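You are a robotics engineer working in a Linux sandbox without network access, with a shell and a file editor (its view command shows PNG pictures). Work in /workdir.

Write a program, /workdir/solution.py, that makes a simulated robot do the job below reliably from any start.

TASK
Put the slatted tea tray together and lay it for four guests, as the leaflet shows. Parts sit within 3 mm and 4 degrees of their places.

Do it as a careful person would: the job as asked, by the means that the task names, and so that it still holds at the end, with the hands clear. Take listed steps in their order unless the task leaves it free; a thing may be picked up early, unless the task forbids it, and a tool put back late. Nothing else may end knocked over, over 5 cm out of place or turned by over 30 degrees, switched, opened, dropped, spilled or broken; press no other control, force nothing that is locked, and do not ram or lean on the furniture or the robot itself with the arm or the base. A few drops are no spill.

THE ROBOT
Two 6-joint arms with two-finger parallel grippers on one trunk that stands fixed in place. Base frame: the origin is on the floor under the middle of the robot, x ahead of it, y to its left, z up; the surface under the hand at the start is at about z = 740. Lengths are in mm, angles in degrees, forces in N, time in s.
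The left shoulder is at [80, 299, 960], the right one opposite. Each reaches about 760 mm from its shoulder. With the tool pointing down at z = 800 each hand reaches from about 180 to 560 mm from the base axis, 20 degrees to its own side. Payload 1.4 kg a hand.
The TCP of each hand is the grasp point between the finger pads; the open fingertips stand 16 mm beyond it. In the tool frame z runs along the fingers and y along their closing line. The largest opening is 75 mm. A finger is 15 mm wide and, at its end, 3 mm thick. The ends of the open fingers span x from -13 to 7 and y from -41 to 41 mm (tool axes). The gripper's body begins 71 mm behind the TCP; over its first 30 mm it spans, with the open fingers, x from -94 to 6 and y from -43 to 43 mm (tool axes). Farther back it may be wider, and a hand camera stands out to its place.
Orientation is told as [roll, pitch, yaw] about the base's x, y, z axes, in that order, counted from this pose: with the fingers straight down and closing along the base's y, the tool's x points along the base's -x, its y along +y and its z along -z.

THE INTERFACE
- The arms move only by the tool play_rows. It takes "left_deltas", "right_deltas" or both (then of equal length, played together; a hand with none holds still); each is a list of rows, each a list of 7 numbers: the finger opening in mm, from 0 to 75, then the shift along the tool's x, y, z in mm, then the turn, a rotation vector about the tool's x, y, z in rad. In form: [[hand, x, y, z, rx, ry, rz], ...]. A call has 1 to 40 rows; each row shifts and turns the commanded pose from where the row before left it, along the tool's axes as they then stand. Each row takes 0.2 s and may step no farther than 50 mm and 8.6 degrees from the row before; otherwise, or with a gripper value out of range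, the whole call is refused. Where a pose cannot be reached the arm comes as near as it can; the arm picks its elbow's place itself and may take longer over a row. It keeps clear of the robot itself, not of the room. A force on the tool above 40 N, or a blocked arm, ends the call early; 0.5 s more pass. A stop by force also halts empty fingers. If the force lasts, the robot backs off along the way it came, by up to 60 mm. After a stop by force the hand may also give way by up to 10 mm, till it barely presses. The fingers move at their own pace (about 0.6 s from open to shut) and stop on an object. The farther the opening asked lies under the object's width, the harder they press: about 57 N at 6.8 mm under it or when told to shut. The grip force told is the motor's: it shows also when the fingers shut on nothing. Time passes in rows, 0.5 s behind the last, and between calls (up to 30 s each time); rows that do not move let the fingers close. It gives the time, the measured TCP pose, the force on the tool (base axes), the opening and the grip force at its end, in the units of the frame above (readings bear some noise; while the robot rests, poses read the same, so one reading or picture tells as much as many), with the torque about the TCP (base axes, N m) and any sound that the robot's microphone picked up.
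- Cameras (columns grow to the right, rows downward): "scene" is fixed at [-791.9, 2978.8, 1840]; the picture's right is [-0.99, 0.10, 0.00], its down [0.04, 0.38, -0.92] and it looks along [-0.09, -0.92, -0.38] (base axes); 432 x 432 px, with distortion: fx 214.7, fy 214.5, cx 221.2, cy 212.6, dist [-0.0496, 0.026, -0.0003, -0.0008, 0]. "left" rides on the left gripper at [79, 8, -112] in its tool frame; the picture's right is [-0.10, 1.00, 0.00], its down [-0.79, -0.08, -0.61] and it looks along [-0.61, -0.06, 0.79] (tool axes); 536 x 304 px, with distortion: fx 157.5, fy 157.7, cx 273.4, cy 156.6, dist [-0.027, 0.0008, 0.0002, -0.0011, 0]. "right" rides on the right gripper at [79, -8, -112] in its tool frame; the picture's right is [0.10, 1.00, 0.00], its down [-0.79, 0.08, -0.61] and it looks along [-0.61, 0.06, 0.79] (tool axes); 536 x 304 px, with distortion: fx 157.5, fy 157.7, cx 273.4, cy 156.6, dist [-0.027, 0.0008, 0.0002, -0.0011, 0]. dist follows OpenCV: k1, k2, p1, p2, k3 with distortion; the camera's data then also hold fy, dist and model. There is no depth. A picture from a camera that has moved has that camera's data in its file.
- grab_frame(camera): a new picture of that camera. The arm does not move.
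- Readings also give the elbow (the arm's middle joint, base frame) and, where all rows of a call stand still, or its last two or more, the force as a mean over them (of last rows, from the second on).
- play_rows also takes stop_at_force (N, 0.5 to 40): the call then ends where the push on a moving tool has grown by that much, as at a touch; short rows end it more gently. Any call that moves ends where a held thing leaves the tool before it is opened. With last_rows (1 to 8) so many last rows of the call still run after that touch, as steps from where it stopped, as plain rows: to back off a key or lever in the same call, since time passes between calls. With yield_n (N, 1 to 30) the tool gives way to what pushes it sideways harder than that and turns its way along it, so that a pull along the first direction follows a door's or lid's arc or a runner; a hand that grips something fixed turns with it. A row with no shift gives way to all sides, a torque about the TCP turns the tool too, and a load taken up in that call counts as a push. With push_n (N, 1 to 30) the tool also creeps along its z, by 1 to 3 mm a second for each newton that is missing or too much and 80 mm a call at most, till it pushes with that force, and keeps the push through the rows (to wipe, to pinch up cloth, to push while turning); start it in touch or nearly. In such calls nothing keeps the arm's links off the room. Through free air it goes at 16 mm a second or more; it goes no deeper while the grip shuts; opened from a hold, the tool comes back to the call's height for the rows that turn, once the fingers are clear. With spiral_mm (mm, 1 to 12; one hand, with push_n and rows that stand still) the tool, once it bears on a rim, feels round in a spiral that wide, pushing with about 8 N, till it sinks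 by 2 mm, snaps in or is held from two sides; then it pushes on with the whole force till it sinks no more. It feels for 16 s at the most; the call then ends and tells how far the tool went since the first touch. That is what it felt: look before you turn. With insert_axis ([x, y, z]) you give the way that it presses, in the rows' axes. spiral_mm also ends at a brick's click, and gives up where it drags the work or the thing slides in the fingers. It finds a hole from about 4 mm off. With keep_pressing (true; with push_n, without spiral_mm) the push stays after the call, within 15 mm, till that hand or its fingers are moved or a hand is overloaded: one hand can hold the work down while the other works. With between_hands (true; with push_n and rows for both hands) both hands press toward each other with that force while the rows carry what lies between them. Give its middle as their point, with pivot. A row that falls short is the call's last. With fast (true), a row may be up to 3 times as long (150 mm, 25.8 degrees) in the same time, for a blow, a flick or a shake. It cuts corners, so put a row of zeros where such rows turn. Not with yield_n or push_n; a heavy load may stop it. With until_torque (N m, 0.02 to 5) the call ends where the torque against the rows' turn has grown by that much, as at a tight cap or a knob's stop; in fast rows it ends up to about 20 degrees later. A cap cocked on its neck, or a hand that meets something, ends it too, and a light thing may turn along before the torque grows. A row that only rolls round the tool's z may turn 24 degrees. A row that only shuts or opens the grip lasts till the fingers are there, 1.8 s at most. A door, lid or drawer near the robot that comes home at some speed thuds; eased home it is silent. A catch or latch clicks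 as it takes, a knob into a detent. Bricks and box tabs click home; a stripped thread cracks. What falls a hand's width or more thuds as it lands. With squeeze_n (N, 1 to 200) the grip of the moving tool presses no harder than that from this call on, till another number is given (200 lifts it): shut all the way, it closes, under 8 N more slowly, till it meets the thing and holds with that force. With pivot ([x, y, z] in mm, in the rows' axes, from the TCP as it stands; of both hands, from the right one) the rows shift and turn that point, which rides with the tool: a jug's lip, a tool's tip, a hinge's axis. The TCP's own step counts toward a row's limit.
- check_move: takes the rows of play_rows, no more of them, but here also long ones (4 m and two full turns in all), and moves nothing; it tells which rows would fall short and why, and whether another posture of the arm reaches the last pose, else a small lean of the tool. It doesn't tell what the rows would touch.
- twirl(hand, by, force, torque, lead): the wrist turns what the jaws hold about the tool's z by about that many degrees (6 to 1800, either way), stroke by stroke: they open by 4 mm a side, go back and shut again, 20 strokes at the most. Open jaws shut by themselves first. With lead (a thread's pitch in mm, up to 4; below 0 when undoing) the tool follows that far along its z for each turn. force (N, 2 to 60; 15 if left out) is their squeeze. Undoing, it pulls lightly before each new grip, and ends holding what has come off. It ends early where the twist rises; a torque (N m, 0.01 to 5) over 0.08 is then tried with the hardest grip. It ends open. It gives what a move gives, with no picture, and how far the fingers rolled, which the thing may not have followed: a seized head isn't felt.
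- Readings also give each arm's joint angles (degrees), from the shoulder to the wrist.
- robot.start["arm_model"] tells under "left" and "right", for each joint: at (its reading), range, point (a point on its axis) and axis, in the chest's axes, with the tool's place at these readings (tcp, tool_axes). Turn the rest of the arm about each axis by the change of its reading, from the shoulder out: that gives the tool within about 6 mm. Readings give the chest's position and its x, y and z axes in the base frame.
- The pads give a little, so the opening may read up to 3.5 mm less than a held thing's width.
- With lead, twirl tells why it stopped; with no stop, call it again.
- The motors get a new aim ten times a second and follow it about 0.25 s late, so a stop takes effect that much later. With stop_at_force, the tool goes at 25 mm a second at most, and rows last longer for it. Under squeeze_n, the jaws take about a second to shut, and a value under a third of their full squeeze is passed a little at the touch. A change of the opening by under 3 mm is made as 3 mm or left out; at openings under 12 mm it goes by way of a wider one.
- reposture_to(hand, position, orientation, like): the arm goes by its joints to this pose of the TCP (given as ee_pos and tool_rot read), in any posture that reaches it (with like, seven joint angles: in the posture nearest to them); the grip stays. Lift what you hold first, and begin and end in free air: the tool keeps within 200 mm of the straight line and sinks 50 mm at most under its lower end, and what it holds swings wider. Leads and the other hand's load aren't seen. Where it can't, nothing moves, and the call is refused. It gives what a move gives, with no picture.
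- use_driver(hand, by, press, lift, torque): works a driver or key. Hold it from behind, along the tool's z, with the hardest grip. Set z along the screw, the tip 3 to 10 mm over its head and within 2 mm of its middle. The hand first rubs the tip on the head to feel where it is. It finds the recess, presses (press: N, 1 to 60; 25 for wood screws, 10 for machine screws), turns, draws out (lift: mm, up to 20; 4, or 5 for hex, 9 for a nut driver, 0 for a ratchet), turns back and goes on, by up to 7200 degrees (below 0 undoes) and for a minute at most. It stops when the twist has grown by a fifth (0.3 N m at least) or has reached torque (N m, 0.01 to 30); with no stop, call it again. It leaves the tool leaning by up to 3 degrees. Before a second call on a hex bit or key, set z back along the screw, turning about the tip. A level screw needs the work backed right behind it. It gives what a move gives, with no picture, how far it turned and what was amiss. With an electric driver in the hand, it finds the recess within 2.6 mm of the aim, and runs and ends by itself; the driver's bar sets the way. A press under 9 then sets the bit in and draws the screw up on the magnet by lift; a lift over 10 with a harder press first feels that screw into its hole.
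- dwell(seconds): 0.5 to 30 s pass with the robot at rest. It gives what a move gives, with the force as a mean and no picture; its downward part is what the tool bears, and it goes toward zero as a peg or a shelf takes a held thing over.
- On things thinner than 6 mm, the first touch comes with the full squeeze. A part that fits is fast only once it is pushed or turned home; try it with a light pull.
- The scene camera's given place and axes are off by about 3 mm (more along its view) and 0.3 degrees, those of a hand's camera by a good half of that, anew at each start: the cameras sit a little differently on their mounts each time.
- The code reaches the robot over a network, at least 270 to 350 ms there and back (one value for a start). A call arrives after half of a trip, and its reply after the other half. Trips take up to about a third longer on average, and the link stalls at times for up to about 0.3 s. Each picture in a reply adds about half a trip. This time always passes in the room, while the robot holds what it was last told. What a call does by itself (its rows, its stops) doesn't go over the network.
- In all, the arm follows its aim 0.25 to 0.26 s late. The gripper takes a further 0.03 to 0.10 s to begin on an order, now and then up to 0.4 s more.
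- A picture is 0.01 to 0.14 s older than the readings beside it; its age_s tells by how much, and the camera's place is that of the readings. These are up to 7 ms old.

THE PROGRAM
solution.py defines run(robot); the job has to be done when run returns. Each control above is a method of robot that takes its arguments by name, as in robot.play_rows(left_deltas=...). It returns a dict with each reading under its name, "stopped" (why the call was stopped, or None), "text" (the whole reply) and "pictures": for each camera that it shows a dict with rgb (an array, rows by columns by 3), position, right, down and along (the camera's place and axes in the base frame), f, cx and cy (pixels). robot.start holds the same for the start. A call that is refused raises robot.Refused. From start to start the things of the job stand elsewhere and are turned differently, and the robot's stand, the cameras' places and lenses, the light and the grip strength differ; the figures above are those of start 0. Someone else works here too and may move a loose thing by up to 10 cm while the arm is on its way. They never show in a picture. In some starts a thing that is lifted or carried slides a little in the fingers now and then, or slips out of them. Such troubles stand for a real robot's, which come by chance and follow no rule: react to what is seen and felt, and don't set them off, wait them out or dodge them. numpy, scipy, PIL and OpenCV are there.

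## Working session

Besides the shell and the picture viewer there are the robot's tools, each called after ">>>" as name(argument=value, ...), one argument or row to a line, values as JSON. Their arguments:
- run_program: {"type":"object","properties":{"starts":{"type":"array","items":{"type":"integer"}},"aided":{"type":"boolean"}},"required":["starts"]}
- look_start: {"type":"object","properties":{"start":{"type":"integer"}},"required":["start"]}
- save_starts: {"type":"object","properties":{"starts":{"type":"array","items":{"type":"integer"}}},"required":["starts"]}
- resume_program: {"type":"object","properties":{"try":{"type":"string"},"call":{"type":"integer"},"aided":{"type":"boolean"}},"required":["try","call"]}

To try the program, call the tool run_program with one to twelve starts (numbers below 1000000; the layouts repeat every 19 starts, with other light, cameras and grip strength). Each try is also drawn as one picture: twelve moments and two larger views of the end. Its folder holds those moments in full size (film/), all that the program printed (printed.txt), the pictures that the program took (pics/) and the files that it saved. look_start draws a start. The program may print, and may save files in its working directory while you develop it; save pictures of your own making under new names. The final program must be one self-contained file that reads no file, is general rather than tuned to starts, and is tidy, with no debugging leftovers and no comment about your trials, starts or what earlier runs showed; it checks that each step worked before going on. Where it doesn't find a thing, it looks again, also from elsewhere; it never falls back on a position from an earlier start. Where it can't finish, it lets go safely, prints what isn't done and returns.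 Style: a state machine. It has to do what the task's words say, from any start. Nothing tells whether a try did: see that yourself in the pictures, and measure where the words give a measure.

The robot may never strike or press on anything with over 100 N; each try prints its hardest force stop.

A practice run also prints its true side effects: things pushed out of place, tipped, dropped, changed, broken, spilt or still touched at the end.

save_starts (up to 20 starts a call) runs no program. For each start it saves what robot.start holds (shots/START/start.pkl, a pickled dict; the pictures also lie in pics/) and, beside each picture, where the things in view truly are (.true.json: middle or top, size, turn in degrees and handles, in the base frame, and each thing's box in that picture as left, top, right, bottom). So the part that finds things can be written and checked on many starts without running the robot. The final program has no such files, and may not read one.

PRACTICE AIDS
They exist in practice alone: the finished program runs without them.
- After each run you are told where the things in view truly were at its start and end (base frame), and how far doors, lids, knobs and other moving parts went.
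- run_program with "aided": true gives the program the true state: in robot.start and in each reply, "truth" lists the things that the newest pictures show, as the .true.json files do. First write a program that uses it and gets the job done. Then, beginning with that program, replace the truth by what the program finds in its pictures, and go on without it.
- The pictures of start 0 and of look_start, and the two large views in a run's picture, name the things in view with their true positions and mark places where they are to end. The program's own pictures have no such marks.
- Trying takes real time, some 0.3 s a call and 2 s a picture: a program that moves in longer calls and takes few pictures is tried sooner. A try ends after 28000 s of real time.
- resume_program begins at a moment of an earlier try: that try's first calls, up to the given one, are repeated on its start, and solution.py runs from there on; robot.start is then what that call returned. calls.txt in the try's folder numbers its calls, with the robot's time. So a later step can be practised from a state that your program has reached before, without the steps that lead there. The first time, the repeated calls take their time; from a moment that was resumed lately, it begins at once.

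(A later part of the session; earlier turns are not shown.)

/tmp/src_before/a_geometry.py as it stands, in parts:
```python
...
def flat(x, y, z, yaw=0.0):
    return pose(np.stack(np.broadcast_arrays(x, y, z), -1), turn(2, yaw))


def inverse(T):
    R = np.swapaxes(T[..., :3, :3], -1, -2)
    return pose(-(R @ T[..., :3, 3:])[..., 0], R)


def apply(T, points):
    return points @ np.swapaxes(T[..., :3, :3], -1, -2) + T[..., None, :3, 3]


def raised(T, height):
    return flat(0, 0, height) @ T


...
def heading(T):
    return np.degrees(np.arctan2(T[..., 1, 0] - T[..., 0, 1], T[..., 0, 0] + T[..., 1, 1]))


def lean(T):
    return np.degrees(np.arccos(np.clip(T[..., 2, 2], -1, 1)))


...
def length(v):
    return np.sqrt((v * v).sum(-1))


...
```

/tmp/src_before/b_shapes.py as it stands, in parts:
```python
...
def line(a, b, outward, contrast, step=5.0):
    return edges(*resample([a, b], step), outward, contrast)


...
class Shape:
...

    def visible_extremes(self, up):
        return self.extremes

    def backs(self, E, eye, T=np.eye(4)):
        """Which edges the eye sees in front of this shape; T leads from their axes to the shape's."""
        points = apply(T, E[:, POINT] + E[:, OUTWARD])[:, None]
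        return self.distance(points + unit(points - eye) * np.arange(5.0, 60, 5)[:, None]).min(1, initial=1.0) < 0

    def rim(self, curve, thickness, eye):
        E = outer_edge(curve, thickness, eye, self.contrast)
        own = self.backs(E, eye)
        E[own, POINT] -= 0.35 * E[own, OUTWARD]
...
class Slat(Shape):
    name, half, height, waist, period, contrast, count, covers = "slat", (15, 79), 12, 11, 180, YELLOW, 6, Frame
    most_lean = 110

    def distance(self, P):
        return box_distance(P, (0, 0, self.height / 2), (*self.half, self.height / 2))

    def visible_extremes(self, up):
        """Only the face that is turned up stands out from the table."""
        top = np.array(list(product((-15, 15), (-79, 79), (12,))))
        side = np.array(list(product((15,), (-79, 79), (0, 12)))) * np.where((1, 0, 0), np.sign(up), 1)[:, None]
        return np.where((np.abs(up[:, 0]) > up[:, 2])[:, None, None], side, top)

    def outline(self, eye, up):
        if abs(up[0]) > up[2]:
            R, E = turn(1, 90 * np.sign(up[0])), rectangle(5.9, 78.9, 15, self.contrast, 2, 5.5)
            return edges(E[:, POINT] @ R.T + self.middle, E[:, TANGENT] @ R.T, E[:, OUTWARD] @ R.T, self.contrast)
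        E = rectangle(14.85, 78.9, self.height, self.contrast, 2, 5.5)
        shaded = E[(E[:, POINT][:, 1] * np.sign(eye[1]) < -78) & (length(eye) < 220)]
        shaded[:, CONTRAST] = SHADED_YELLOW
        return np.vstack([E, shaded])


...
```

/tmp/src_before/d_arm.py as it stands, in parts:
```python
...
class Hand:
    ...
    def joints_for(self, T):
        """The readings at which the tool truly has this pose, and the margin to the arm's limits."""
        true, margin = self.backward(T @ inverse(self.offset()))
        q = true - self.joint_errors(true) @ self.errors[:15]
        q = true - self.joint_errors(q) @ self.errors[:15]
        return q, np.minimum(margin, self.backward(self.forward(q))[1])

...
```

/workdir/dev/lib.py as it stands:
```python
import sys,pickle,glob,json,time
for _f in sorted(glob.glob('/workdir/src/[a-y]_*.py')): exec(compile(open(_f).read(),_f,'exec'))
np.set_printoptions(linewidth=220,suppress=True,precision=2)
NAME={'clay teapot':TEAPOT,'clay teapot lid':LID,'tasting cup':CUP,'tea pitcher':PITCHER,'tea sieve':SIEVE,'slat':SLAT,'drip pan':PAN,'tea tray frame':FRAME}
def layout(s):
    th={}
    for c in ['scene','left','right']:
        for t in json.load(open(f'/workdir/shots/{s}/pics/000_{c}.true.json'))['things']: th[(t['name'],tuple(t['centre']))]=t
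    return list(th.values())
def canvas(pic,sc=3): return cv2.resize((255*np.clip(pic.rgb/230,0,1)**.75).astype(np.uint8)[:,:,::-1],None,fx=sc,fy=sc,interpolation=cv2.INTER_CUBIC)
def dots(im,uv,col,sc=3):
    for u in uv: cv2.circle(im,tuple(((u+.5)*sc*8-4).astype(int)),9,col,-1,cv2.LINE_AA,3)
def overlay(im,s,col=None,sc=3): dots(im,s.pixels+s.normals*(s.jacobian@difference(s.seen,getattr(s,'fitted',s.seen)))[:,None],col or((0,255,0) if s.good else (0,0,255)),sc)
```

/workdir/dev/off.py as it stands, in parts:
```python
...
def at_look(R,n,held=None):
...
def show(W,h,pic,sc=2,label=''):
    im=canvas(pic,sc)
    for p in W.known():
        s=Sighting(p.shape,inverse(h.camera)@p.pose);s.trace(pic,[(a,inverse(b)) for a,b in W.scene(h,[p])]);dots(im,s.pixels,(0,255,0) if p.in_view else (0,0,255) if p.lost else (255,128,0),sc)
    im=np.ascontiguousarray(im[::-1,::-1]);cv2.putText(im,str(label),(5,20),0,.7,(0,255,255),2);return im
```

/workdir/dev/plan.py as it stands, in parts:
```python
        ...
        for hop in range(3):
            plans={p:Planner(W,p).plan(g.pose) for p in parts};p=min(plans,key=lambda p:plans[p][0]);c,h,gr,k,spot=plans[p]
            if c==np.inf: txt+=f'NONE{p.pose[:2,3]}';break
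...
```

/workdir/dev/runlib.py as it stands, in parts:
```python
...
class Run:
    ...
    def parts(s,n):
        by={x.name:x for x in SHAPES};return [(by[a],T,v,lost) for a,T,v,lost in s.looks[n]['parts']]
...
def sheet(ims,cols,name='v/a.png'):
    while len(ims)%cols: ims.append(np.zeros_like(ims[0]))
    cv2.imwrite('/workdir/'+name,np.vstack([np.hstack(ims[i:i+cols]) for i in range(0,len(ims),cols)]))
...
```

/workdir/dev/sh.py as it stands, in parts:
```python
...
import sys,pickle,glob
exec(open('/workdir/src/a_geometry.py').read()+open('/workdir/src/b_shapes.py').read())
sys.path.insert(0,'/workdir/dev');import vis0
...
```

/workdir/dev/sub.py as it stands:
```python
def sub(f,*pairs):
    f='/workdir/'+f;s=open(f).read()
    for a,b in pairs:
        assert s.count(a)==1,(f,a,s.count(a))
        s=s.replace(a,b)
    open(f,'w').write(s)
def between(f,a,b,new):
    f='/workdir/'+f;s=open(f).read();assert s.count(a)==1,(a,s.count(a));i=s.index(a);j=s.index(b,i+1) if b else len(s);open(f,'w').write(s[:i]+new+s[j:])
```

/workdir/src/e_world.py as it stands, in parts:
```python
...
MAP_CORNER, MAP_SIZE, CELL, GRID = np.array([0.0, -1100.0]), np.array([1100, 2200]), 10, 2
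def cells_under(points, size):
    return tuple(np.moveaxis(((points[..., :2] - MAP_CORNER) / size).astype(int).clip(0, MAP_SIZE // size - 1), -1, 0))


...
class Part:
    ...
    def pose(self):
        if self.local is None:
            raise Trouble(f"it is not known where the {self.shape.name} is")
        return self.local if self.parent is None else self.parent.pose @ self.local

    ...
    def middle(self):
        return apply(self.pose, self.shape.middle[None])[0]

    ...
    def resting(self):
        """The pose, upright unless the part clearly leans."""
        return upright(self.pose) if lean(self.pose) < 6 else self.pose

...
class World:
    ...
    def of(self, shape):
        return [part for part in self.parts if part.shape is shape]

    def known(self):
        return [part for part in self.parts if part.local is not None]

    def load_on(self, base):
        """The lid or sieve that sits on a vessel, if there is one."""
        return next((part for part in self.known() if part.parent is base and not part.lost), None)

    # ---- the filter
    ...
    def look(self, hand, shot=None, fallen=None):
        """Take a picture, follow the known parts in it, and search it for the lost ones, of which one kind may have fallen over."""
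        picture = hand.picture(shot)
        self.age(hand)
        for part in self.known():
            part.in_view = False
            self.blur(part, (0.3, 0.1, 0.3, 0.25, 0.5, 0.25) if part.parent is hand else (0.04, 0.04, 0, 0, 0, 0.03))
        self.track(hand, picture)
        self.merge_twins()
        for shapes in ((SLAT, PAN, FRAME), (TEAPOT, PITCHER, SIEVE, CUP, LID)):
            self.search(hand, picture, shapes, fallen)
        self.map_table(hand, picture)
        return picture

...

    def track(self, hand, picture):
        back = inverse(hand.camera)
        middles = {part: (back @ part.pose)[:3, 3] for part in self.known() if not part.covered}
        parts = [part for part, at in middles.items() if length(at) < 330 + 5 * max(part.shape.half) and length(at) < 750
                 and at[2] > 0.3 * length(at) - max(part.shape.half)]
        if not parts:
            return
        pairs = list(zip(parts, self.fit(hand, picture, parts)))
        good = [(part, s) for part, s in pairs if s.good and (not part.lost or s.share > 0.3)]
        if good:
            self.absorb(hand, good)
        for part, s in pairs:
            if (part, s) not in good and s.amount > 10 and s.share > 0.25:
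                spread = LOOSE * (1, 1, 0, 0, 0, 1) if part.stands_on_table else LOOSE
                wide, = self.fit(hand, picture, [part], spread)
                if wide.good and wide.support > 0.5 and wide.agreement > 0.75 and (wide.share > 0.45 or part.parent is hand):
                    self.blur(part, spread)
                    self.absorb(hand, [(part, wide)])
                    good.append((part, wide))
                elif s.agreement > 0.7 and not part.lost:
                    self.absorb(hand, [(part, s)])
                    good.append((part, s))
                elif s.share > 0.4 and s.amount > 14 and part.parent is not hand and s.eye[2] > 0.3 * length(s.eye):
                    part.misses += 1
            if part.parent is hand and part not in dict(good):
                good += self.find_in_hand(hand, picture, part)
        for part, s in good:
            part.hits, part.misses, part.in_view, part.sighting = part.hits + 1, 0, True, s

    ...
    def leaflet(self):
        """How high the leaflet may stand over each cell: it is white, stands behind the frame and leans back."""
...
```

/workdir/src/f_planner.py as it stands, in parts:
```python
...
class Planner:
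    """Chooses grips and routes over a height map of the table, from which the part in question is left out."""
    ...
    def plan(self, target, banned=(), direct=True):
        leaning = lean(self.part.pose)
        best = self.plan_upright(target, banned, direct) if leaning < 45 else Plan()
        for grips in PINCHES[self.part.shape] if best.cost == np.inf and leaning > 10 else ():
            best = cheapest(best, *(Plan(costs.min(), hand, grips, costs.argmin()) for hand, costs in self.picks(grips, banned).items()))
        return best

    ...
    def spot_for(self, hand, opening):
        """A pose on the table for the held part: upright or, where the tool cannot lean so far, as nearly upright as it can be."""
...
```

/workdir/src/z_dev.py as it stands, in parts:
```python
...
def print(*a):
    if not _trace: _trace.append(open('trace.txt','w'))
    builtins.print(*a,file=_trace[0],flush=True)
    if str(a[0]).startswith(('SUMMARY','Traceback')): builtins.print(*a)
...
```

```bash
cd /workdir/dev; cat > t1.py <<'EOF'
from off import *
ims=[]
for run,n in (('023_start8',203),('023_start8',205),('023_start12',125)):
    R=Run(run);W,h,pic=at_look(R,n);t0=time.time()
    print(run,n,[(p.shape.name,p.pose[:3,3]) for p in W.known() if p.lost])
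    before=[p for p in W.parts if p.lost]
    W.look(h,fallen=SLAT)
    print(f'{time.time()-t0:.1f}s',[(p.shape.name,p.middle,lean(p.pose),heading(p.pose),p.sighting.agreement) for p in before if not p.lost])
    print([(t['centre'],t['yaw'],t['tilt']) for t in R.looks[n]['truth'] if t['name']=='slat'])
    ims.append(show(W,h,pic,label=n))
sheet(ims,2)
EOF
python3 t1.py
```

```text
023_start8 203 []
0.1s []
[([400.0, 173.0, 775.0], 41.0, 26), ([320.0, 330.0, 782.0], 90.0, 0), ([547.0, 105.0, 746.0], 6.0, 0)]
023_start8 205 [('slat', array([400.66, 154.05, 740.01]))]
0.1s [('slat', array([402.34, 155.9 , 746.  ]), np.float64(0.042107314951284724), np.float64(-133.89320799376563), np.float64(0.5654162847065585))]
[([400.0, 173.0, 775.0], 41.0, 26), ([320.0, 330.0, 782.0], 90.0, 0)]
023_start12 125 []
0.8s []
[([223.0, 81.0, 746.0], -2.0, 0), ([368.0, 121.0, 755.0], -170.0, 90), ([416.0, 115.0, 746.0], -2.0, 0), ([475.0, 91.0, 746.0], 1.0, 0), ([621.0, 97.0, 746.0], -77.0, 0)]
```

```bash
cd /workdir/dev; cat > t1.py <<'EOF'
from off import *
ims=[]
for run,n in (('023_start8',203),('023_start8',205),('023_start12',125),('023_start12',127)):
    R=Run(run)
    if n not in R.looks: print(sorted(k for k in R.looks if abs(k-n)<15));continue
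    W,h,pic=at_look(R,n);t0=time.time()
    tr=[t for t in R.looks[n]['truth'] if t['name']=='slat' and t['tilt']>5][0]
    near=sorted([p for p in W.of(SLAT) if p.local is not None],key=lambda p:length(p.middle-tr['centre']))
    print(run,n,tr['centre'],tr['yaw'],tr['tilt'],[(p.middle,p.lost) for p in near[:2]])
    for p in near:
        if length(p.middle-tr['centre'])<45: p.local=None
    before=[p for p in W.parts if p.lost]
    W.look(h,fallen=SLAT)
    print(f'{time.time()-t0:.1f}s',[(p.shape.name,p.middle,lean(p.pose),heading(p.pose),p.sighting.agreement) for p in before if not p.lost])
    ims.append(show(W,h,pic,label=n))
sheet(ims,2)
EOF
python3 t1.py
```

```text
023_start8 203 [400.0, 173.0, 775.0] 41.0 26 [(array([400.59, 154.06, 746.01]), False), (array([335.8 , 318.98, 782.32]), False)]
1.1s [('slat', array([404.45, 167.11, 789.52]), np.float64(21.495490562463623), np.float64(41.94763857785195), np.float64(0.9343934283902658))]
023_start8 205 [400.0, 173.0, 775.0] 41.0 26 [(array([400.66, 154.05, 746.01]), True), (array([335.81, 319.01, 782.31]), False)]
1.1s [('slat', array([406.3 , 160.54, 780.6 ]), np.float64(23.816888047934494), np.float64(41.39733756922971), np.float64(0.9707625734301798))]
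023_start12 125 [368.0, 121.0, 755.0] -170.0 90 [(array([416.75, 100.12, 746.  ]), False), (array([416.77,  99.68, 746.03]), False)]
0.8s []
023_start12 127 [368.0, 121.0, 755.0] -170.0 90 [(array([416.79,  99.83, 745.99]), False), (array([416.81,  99.68, 746.03]), False)]
1.1s []
```

View /workdir/v/a.png

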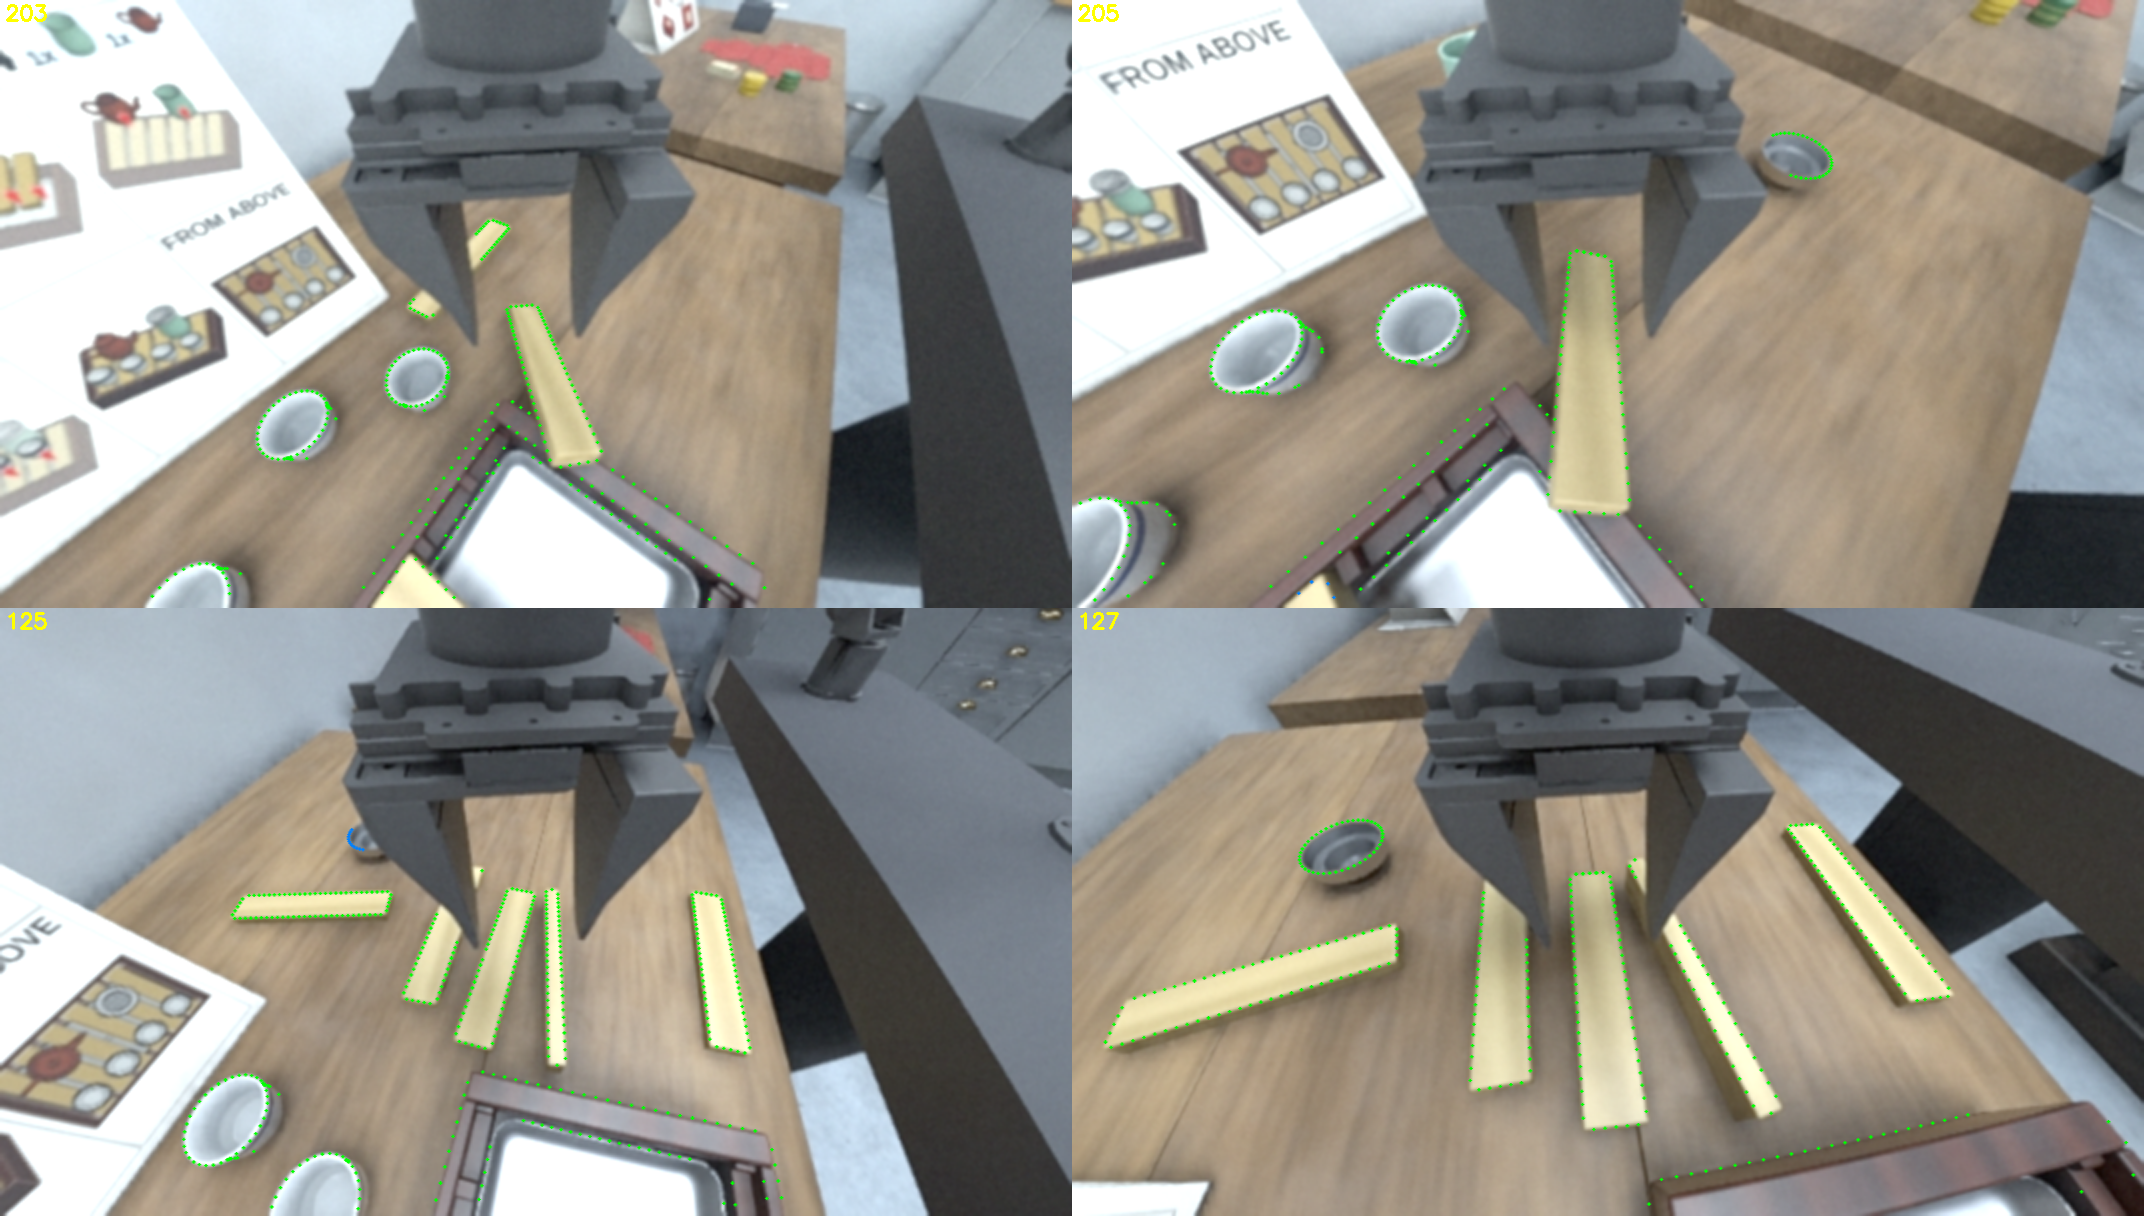

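```bash
cd /workdir/dev; cat > t2.py <<'EOF'
from off import *
ims=[]
for run,n,c in (('023_start8',203,(215,55,295,160)),('023_start8',205,(235,35,315,190))):
    R=Run(run);W,h,pic=at_look(R,n)
    tr=[t for t in R.looks[n]['truth'] if t['name']=='slat' and t['tilt']>5][0]
    for p in W.of(SLAT):
        if p.local is not None and length(p.middle-tr['centre'])<45: p.local=None;P=p
    W.look(h,fallen=SLAT)
    for mark in (0,1):
        im=canvas(pic,6)
        if mark: overlay(im,P.sighting,sc=6)
        im=im[35*6:190*6,c[0]*6:c[2]*6][::-1,::-1];ims.append(np.ascontiguousarray(im))
    print([(t['name'],t['centre'],t['yaw']) for t in R.looks[n]['truth'] if t['name'] in('tasting cup','tea tray frame')],[(p.middle) for p in W.of(CUP)+[W.frame]])
sheet(ims,4)
EOF
python3 t2.py
```

```text
[('tasting cup', [484.0, 413.0, 756.0], 126.0), ('tasting cup', [529.0, 314.0, 756.0], 58.0), ('tasting cup', [480.0, 236.0, 756.0], -92.0), ('tea tray frame', [320.0, 350.0, 764.0], -90.0)] [array([503.08, 391.85, 755.88]), array([541.92, 292.06, 755.74]), array([488.92, 216.68, 756.04]), array([568.5 , 496.77, 755.76]), array([337.06, 338.86, 764.28])]
[('tasting cup', [484.0, 413.0, 756.0], 126.0), ('tasting cup', [529.0, 314.0, 756.0], 58.0), ('tasting cup', [480.0, 236.0, 756.0], -92.0), ('tea tray frame', [320.0, 350.0, 764.0], -90.0)] [array([502.99, 392.23, 755.91]), array([541.74, 292.15, 755.72]), array([489.26, 216.68, 756.04]), array([568.49, 496.85, 755.77]), array([337.04, 338.98, 764.27])]
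```

View /workdir/v/a.png

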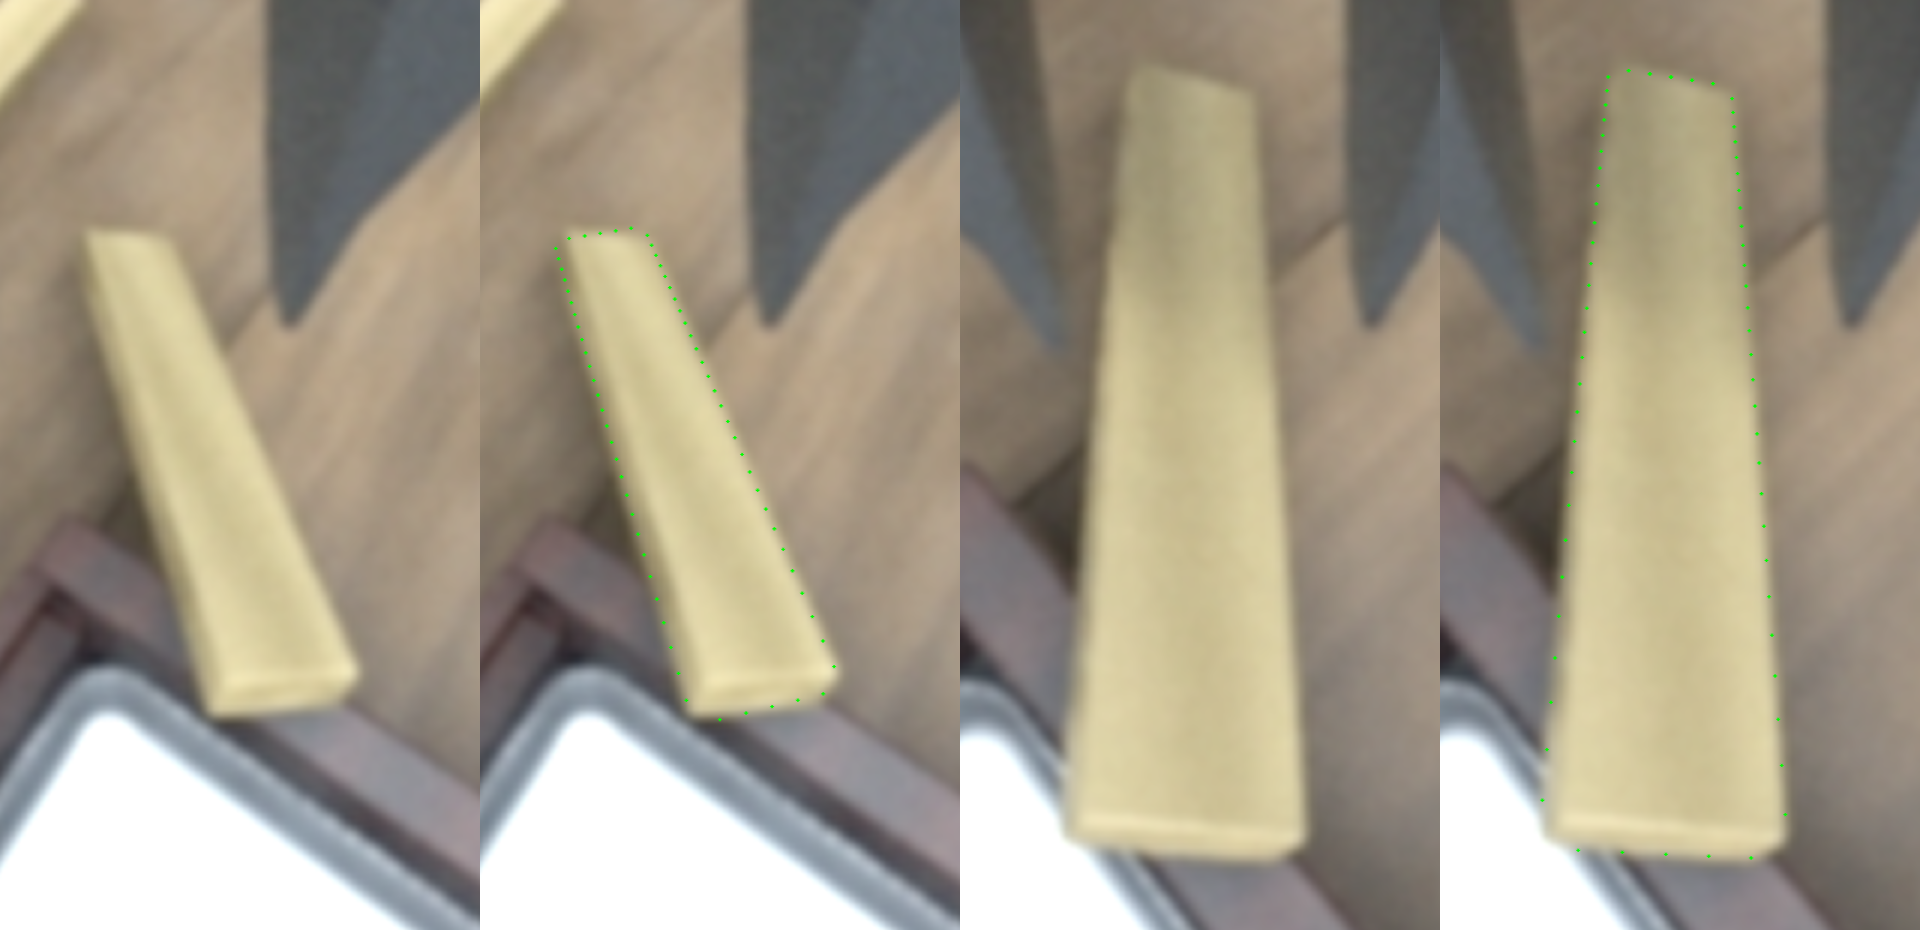

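```bash
cd /workdir; cat > /tmp/e.py <<'EOF'
import sys; sys.path.insert(0,'/workdir/dev')
from sub import *
between('src/b_shapes.py','''    def visible_extremes(self, up):
        """Only the face''','''        shaded = E[''','''    def visible_extremes(self, up):
        signs = np.array(list(product((-1, 1), repeat=3)))
        return self.middle + signs * (*self.half, 6) * (signs * up[:, None] > self.lit).any(-1, keepdims=True)

    def outline(self, eye, up):
        """The border round the faces that are turned up, since only these stand out from the table."""
        half, normals = np.array([14.85, 78.9, 6]), np.vstack([np.eye(3), -np.eye(3)])
        lit = (normals @ up > self.lit) & (normals @ (eye - self.middle) > np.tile(half, 2)) | (normals @ up == np.abs(up).max())
        sides = [(self.middle + (a + b) * half, np.cross(a, b) * (half - 2), b) for a, b in product(normals[lit], normals[~lit])]
        E = np.vstack([line(at - along, at + along, outward, self.contrast, 5.5) for at, along, outward in sides if along.any()])
''')
sub('src/b_shapes.py',("    most_lean = 110\n","    most_lean, lit = 110, 0.13\n"))
EOF
python3 /tmp/e.py; cd dev; python3 t1.py; python3 t2.py
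```

```text
023_start8 203 [400.0, 173.0, 775.0] 41.0 26 [(array([400.59, 154.06, 746.01]), False), (array([335.8 , 318.98, 782.32]), False)]
1.2s [('slat', array([407.14, 157.23, 771.77]), np.float64(25.619326251643773), np.float64(-139.37804099460354), np.float64(0.9698363342808723))]
023_start8 205 [400.0, 173.0, 775.0] 41.0 26 [(array([400.66, 154.05, 746.01]), True), (array([335.81, 319.01, 782.31]), False)]
1.3s [('slat', array([407.34, 158.26, 773.13]), np.float64(25.816949558611938), np.float64(40.71868476244655), np.float64(0.9724451859636879))]
023_start12 125 [368.0, 121.0, 755.0] -170.0 90 [(array([416.75, 100.12, 746.  ]), False), (array([416.77,  99.68, 746.03]), False)]
0.9s []
023_start12 127 [368.0, 121.0, 755.0] -170.0 90 [(array([416.79,  99.83, 745.99]), False), (array([416.81,  99.68, 746.03]), False)]
1.2s []
[('tasting cup', [484.0, 413.0, 756.0], 126.0), ('tasting cup', [529.0, 314.0, 756.0], 58.0), ('tasting cup', [480.0, 236.0, 756.0], -92.0), ('tea tray frame', [320.0, 350.0, 764.0], -90.0)] [array([503.08, 391.86, 755.88]), array([541.92, 292.06, 755.74]), array([488.92, 216.68, 756.04]), array([568.5 , 496.77, 755.76]), array([337.05, 338.87, 764.28])]
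[('tasting cup', [484.0, 413.0, 756.0], 126.0), ('tasting cup', [529.0, 314.0, 756.0], 58.0), ('tasting cup', [480.0, 236.0, 756.0], -92.0), ('tea tray frame', [320.0, 350.0, 764.0], -90.0)] [array([502.99, 392.23, 755.91]), array([541.74, 292.15, 755.72]), array([489.26, 216.68, 756.04]), array([568.49, 496.85, 755.77]), array([337.04, 338.98, 764.27])]
```

View /workdir/v/a.png

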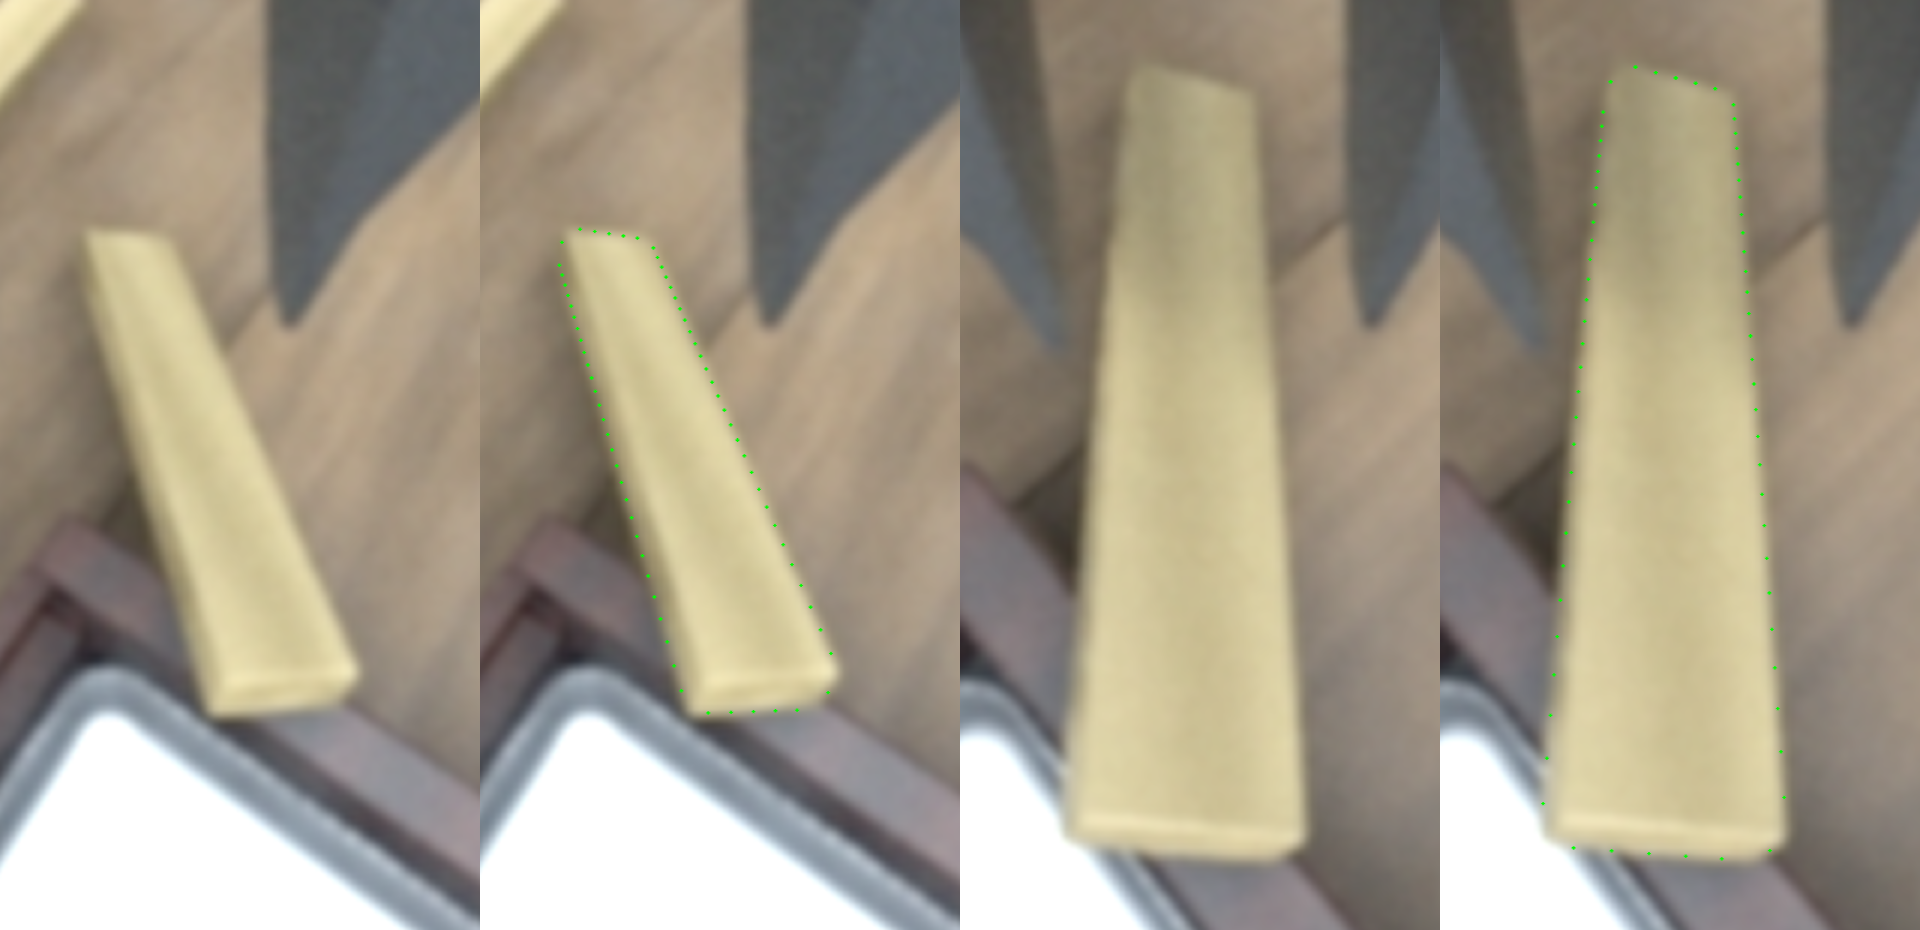

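```bash
cd /workdir; cat > /tmp/e.py <<'EOF'
import sys; sys.path.insert(0,'/workdir/dev')
from sub import *
sub('src/e_world.py',
("        self.track(hand, picture)\n","        self.track(hand, picture, fallen)\n"),
("    def track(self, hand, picture):","    def track(self, hand, picture, fallen):"),
("for part in self.known() if not part.covered}","for part in self.known()\n                   if not part.covered and not (part.lost and part.shape is fallen)}"),
("(not part.lost or s.share > 0.3)]","(not part.lost or s.share > 0.3 and s.agreement > 0.72)]"))
sub('dev/plan.py',("plans={p:Planner(W,p).plan(g.pose) for p in parts};p=min(plans,key=lambda p:plans[p][0]);c,h,gr,k,spot=plans[p]","tg=g.pose;plans={p:Planner(W,p).plan(tg) for p in parts};p=min(plans,key=lambda p:plans[p][0]);c,h,gr,k,spot=plans[p];spot=None if spot is tg else spot"))
EOF
python3 /tmp/e.py; cd dev; cat > t3.py <<'EOF'
from off import *
def maps(R,W):
    W.bare,W.white=R.L['bare'],R.L['white']
    for n,l in R.looks.items():
        if n>60: break
        for sh,T,v,lost in R.parts(n):
            if v: W.occupied[cells_under(apply(T,sh.skin[::9]),CELL)]=True
def tryplan(W,p,target):
    t0=time.time();c,h,gr,k,spot=Planner(W,p).plan(target)
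    if c==np.inf: print('  no plan');return
    T=p.resting@gr.approach[k];print(f'  cost {c:.0f} {h.side} {type(gr).__name__} w{gr.width} tool {T[:3,3]} z {T[:3,2]} y {T[:3,1]} spot',spot if spot is None else 'direct' if spot is target else spot[:3,3],f'{time.time()-t0:.1f}s')
    if spot is None:
        h.q=h.joints_for(raised(T,35))[0];p.parent,p.local=h,inverse(gr.held[k]);t0=time.time();S=Planner(W,p).spot_for(h,gr.release)
        if S is None: print('  no spot');return
        T=S@gr.held[k];print(f'  spot {S[:3,3]} lean {lean(S):.0f} tool {T[:3,3]} z {T[:3,2]} y {T[:3,1]} {time.time()-t0:.1f}s')
if __name__=='__main__':
  for run,n in (('023_start8',205),('023_start12',125)):
    R=Run(run);W,h,pic=at_look(R,n);maps(R,W)
    W.look(h,fallen=SLAT)
    for p in W.of(SLAT):
        if not p.lost and lean(p.pose)>6: print(run,p.middle,lean(p.pose));tryplan(W,p,W.frame.pose@flat(-20,0,36))
  R=Run('023_start7');n=max(R.looks);W,h,pic=at_look(R,n);maps(R,W)
  L=W.leaflet()
  for p in W.of(CUP): print(p.middle,L[cells_under(p.middle,CELL)]);p.pose[2,3]<750 and tryplan(W,p,W.frame.pose@flat(93,-47,48))
EOF
python3 t3.py
```

```text
023_start8 [407.34 158.26 773.13] 25.816949558611938
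  cost 5 left Grips w30 tool [407.   152.17 785.73] z [ 0.02  0.43 -0.9 ] y [0.75 0.58 0.3 ] spot direct 0.1s
023_start12 [368.77 106.56 752.32] 90.19420465133392
  cost 81 left Pinches w12 tool [365.56 130.78 768.03] z [-0.02  0.09 -1.  ] y [ 0.99  0.13 -0.  ] spot None 0.1s
  spot [ 482.88 -132.08  752.82] lean 37 tool [ 499.61 -111.22  765.64] z [ 0.47 -0.65 -0.6 ] y [ 0.35 -0.49  0.8 ] 0.1s
[565.74 294.   755.99] 78.74592
  no plan
[323.99 444.32 805.17] 0.0
[324.93 380.3  804.93] 0.0
[562.68 380.46 755.28] 23.154785
  no plan
```

```bash
cd /workdir; python3 dev/plan.py
```

```text
0 8s slat5:la20(68)>l0 slat6:l38(79)>l0 pitche:r0(34)>l0 teapot:l30(35) lid:l20(25) cup2:l-10(16) cup3:l30(35) cup 4:?
1 6s slat6:r0(40)>l0 pitche:r-10(45)>l0 teapot:l38(59)>l0 lid:l30(35)
2 8s slat5:l-30(56)>l0 slat6:la0(105)>l0 pitche:l-20(33) teapot:la54(97)>l0 lid:l38(59)>l0 cup3:l30(37) cup 4:?
3 9s drippa:l30(59) slat1:l10(37) slat2:r0(52)>l20(20) slat3:r0(47)>l10 slat5:r-20(32) slat6:r10(33) teapot:lb58(154)>l30(35) lid:l38(98)>l30(35) cup1:r0(42)>l0 cup2:r30(35) cup3:r38(69)>r10 cup4:r58(107)>l0
4 6s slat6:la20(85)>l0 pitche:l20(20) teapot:l54(83)>l0 lid:l38(63)>l0 cup4:l30(44)
5 6s slat6:r38(71)>l0 pitche:l20(33) teapot:l30(57) sieve:r0(34)>l0 cup3:l20(20) cup4:l30(35)
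6 7s slat6:r50(78)>l0 pitche:r0(33)>l0 teapot:l38(59)>l0 cup2:l-10(15) cup3:l20(20) cup4:l30(35)
7 6s slat6:l30(66)>l0 pitche:r0(34)>l0 teapot:la54(93)>l0 lid:l30(35) cup3:l30(35) cup 4:?
8 5s slat6:l20(20) pitche:la54(88)>l0 teapot:l20(20)
9 12s slat5:l-10(47) slat6:rb50(119)>l0 pitche:r0(37)>l0 teapot:l50(78)>l0 lid:l30(35) cup2:l10(17) cup3:l38(65)>l0 cup4:l38(67)>l0
10 6s slat5:l30(65)>l0 slat6:la0(88)>l0 teapot:l38(66)>l0 cup4:l-10(22)
11 4s pitche:r20(20) teapot:l30(35) cup 4:?
12 7s slat5:l30(57)>l0 slat6:ra0(58)>l0 pitche:l20(20) teapot:l38(59)>l0 sieve:l38(60)>l0 cup3:l-10(17) cup 4:?
13 6s slat6:rb45(94)>r0 teapot:l30(35) cup4:r20(23)
14 7s slat5:l-20(36) slat6:l38(73)>l0 pitche:r0(39)>l0 teapot:l30(51)>l0 lid:l58(93)>l0 cup4:l30(35)
15 6s slat6:l38(73)>l0 pitche:r10(38)>l0 teapot:l30(37) lid:l45(67)>l0 cup3:l20(32) cup4:l30(35)
16 4s slat6:l0(48) teapot:l50(73)>l0 cup4:l30(47)
17 8s slat5:la0(63)>l0 slat6:l50(91)>l0 pitche:r10(39)>l0 teapot:l45(71)>l0 lid:l20(27)
18 17s slat5:la0(61)>l0 slat6:rb50(113)>l0 pitche:l20(20) teapot:la54(95)>l0 sieve:r0(36)>l0 lid:l30(35) cup1:l0(18) cup2:l20(20) cup3:l10(35) cup4:la61(129)>l0
```

```bash
cd /workdir/dev; cat > t4.py <<'EOF'
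from t3 import *
ims=[]
for run in sys.argv[1:]:
    R=Run(run);n=max(R.looks);W,h,pic=at_look(R,n);maps(R,W)
    L=W.leaflet();im=np.zeros(L.shape+(3,),np.uint8)
    im[W.bare>W.white]=(40,80,120);im[W.white>W.bare]=(200,200,200);im[W.occupied]=(0,160,0)
    im2=im.copy();im2[L>0]=np.c_[np.full((L>0).sum(),200),L[L>0]*.9,np.zeros((L>0).sum())]
    for i in (im,im2): ims.append(cv2.resize(np.ascontiguousarray(i[::-1,::-1][:,10:190]),None,fx=4,fy=4,interpolation=cv2.INTER_NEAREST))
sheet(ims,2)
EOF
python3 t4.py 023_start7 023_start18
```

```text
(no output)
```

View /workdir/v/a.png

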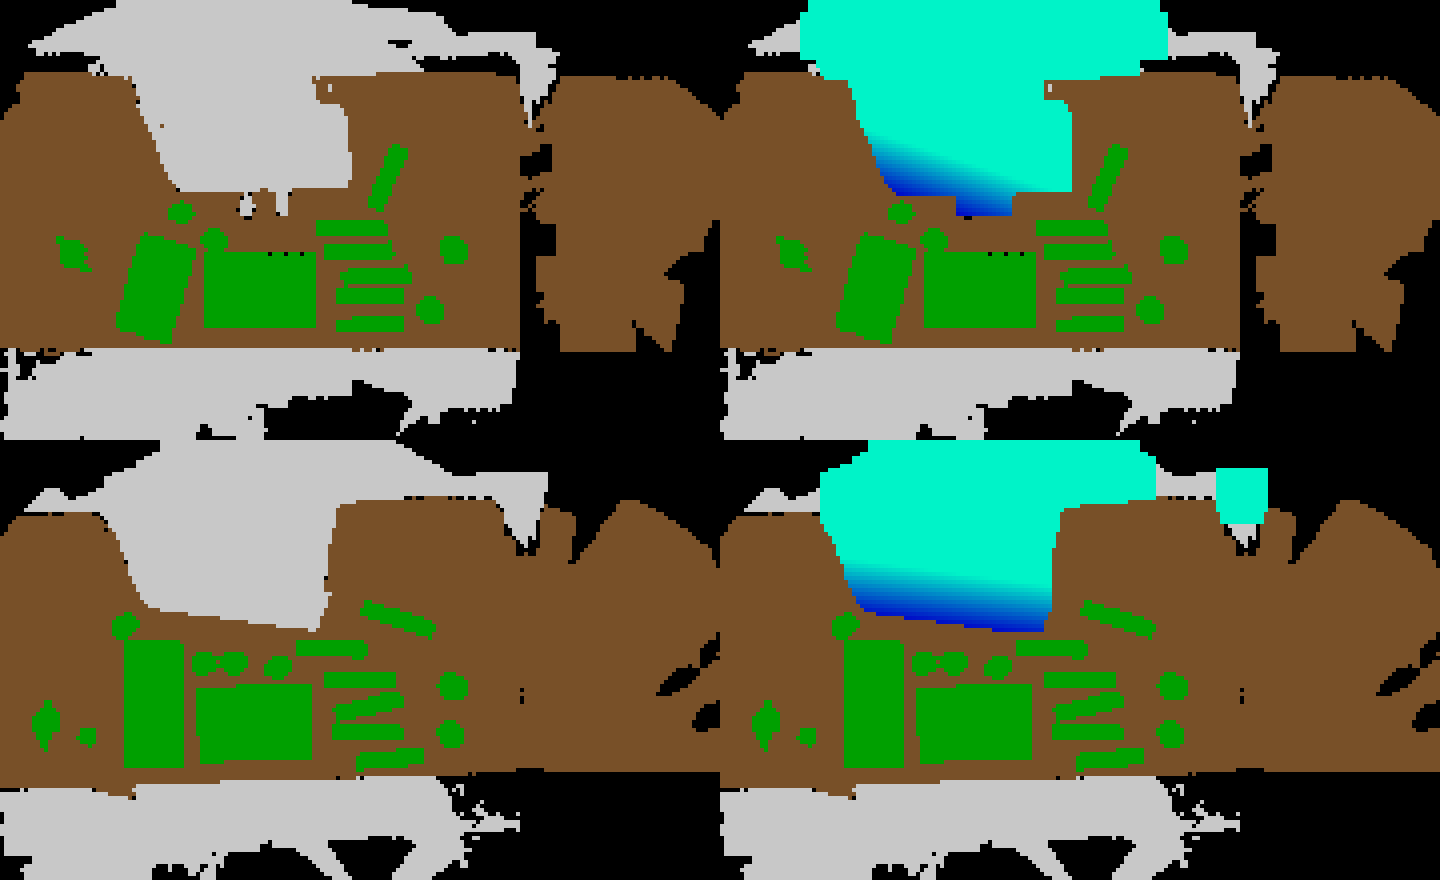

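```bash
cd /workdir/dev; sed -i 's/        if n>60: break/        pass/; s/            if v: W.occ/            if v and T[2,3]<743: W.occ/' t3.py; python3 t3.py | tail -7; cat > t5.py <<'EOF'
from off import *
# first looks of a run: which cups does the search find now
R=Run(sys.argv[1])
for n in sorted(R.looks)[:14]:
    W,h,pic=at_look(R,n)
    for p in W.of(CUP): p.local=None
    t0=time.time();W.look(h);print(n,[p.middle[:2].round() for p in W.of(CUP) if not p.lost],[t['centre'][:2] for t in R.looks[n]['truth'] if t['name']=='tasting cup'].__len__(),f'{time.time()-t0:.1f}')
EOF
python3 t5.py 023_start7
```

```text
  spot [ 482.88 -132.08  752.82] lean 37 tool [ 499.61 -111.22  765.64] z [ 0.47 -0.65 -0.6 ] y [ 0.35 -0.49  0.8 ] 0.1s
[565.74 294.   755.99] 0.0
  cost 7 left Grips w47.5 tool [565.75 294.01 775.49] z [ 0.  0. -1.] y [-1.  0.  0.] spot direct 0.1s
[323.99 444.32 805.17] 0.0
[324.93 380.3  804.93] 0.0
[562.68 380.46 755.28] 0.0
  cost 6 left Grips w47.5 tool [562.83 380.51 774.79] z [ 0.  0. -1.] y [-0.97 -0.26  0.  ] spot direct 0.1s
5 [] 4 0.9
7 [array([567., 543.]), array([497., 461.])] 4 0.2
9 [array([565., 543.]), array([498., 464.])] 4 0.2
11 [array([496., 465.])] 3 0.1
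14 [] 4 0.1
16 [] 4 0.2
18 [] 3 0.1
20 [] 3 0.0
23 [array([498., 468.]), array([564., 548.]), array([561., 378.])] 4 0.2
25 [array([565., 293.]), array([561., 379.])] 3 0.2
27 [] 3 0.1
29 [] 3 0.1
31 [] 3 0.1
34 [] 3 0.1
```

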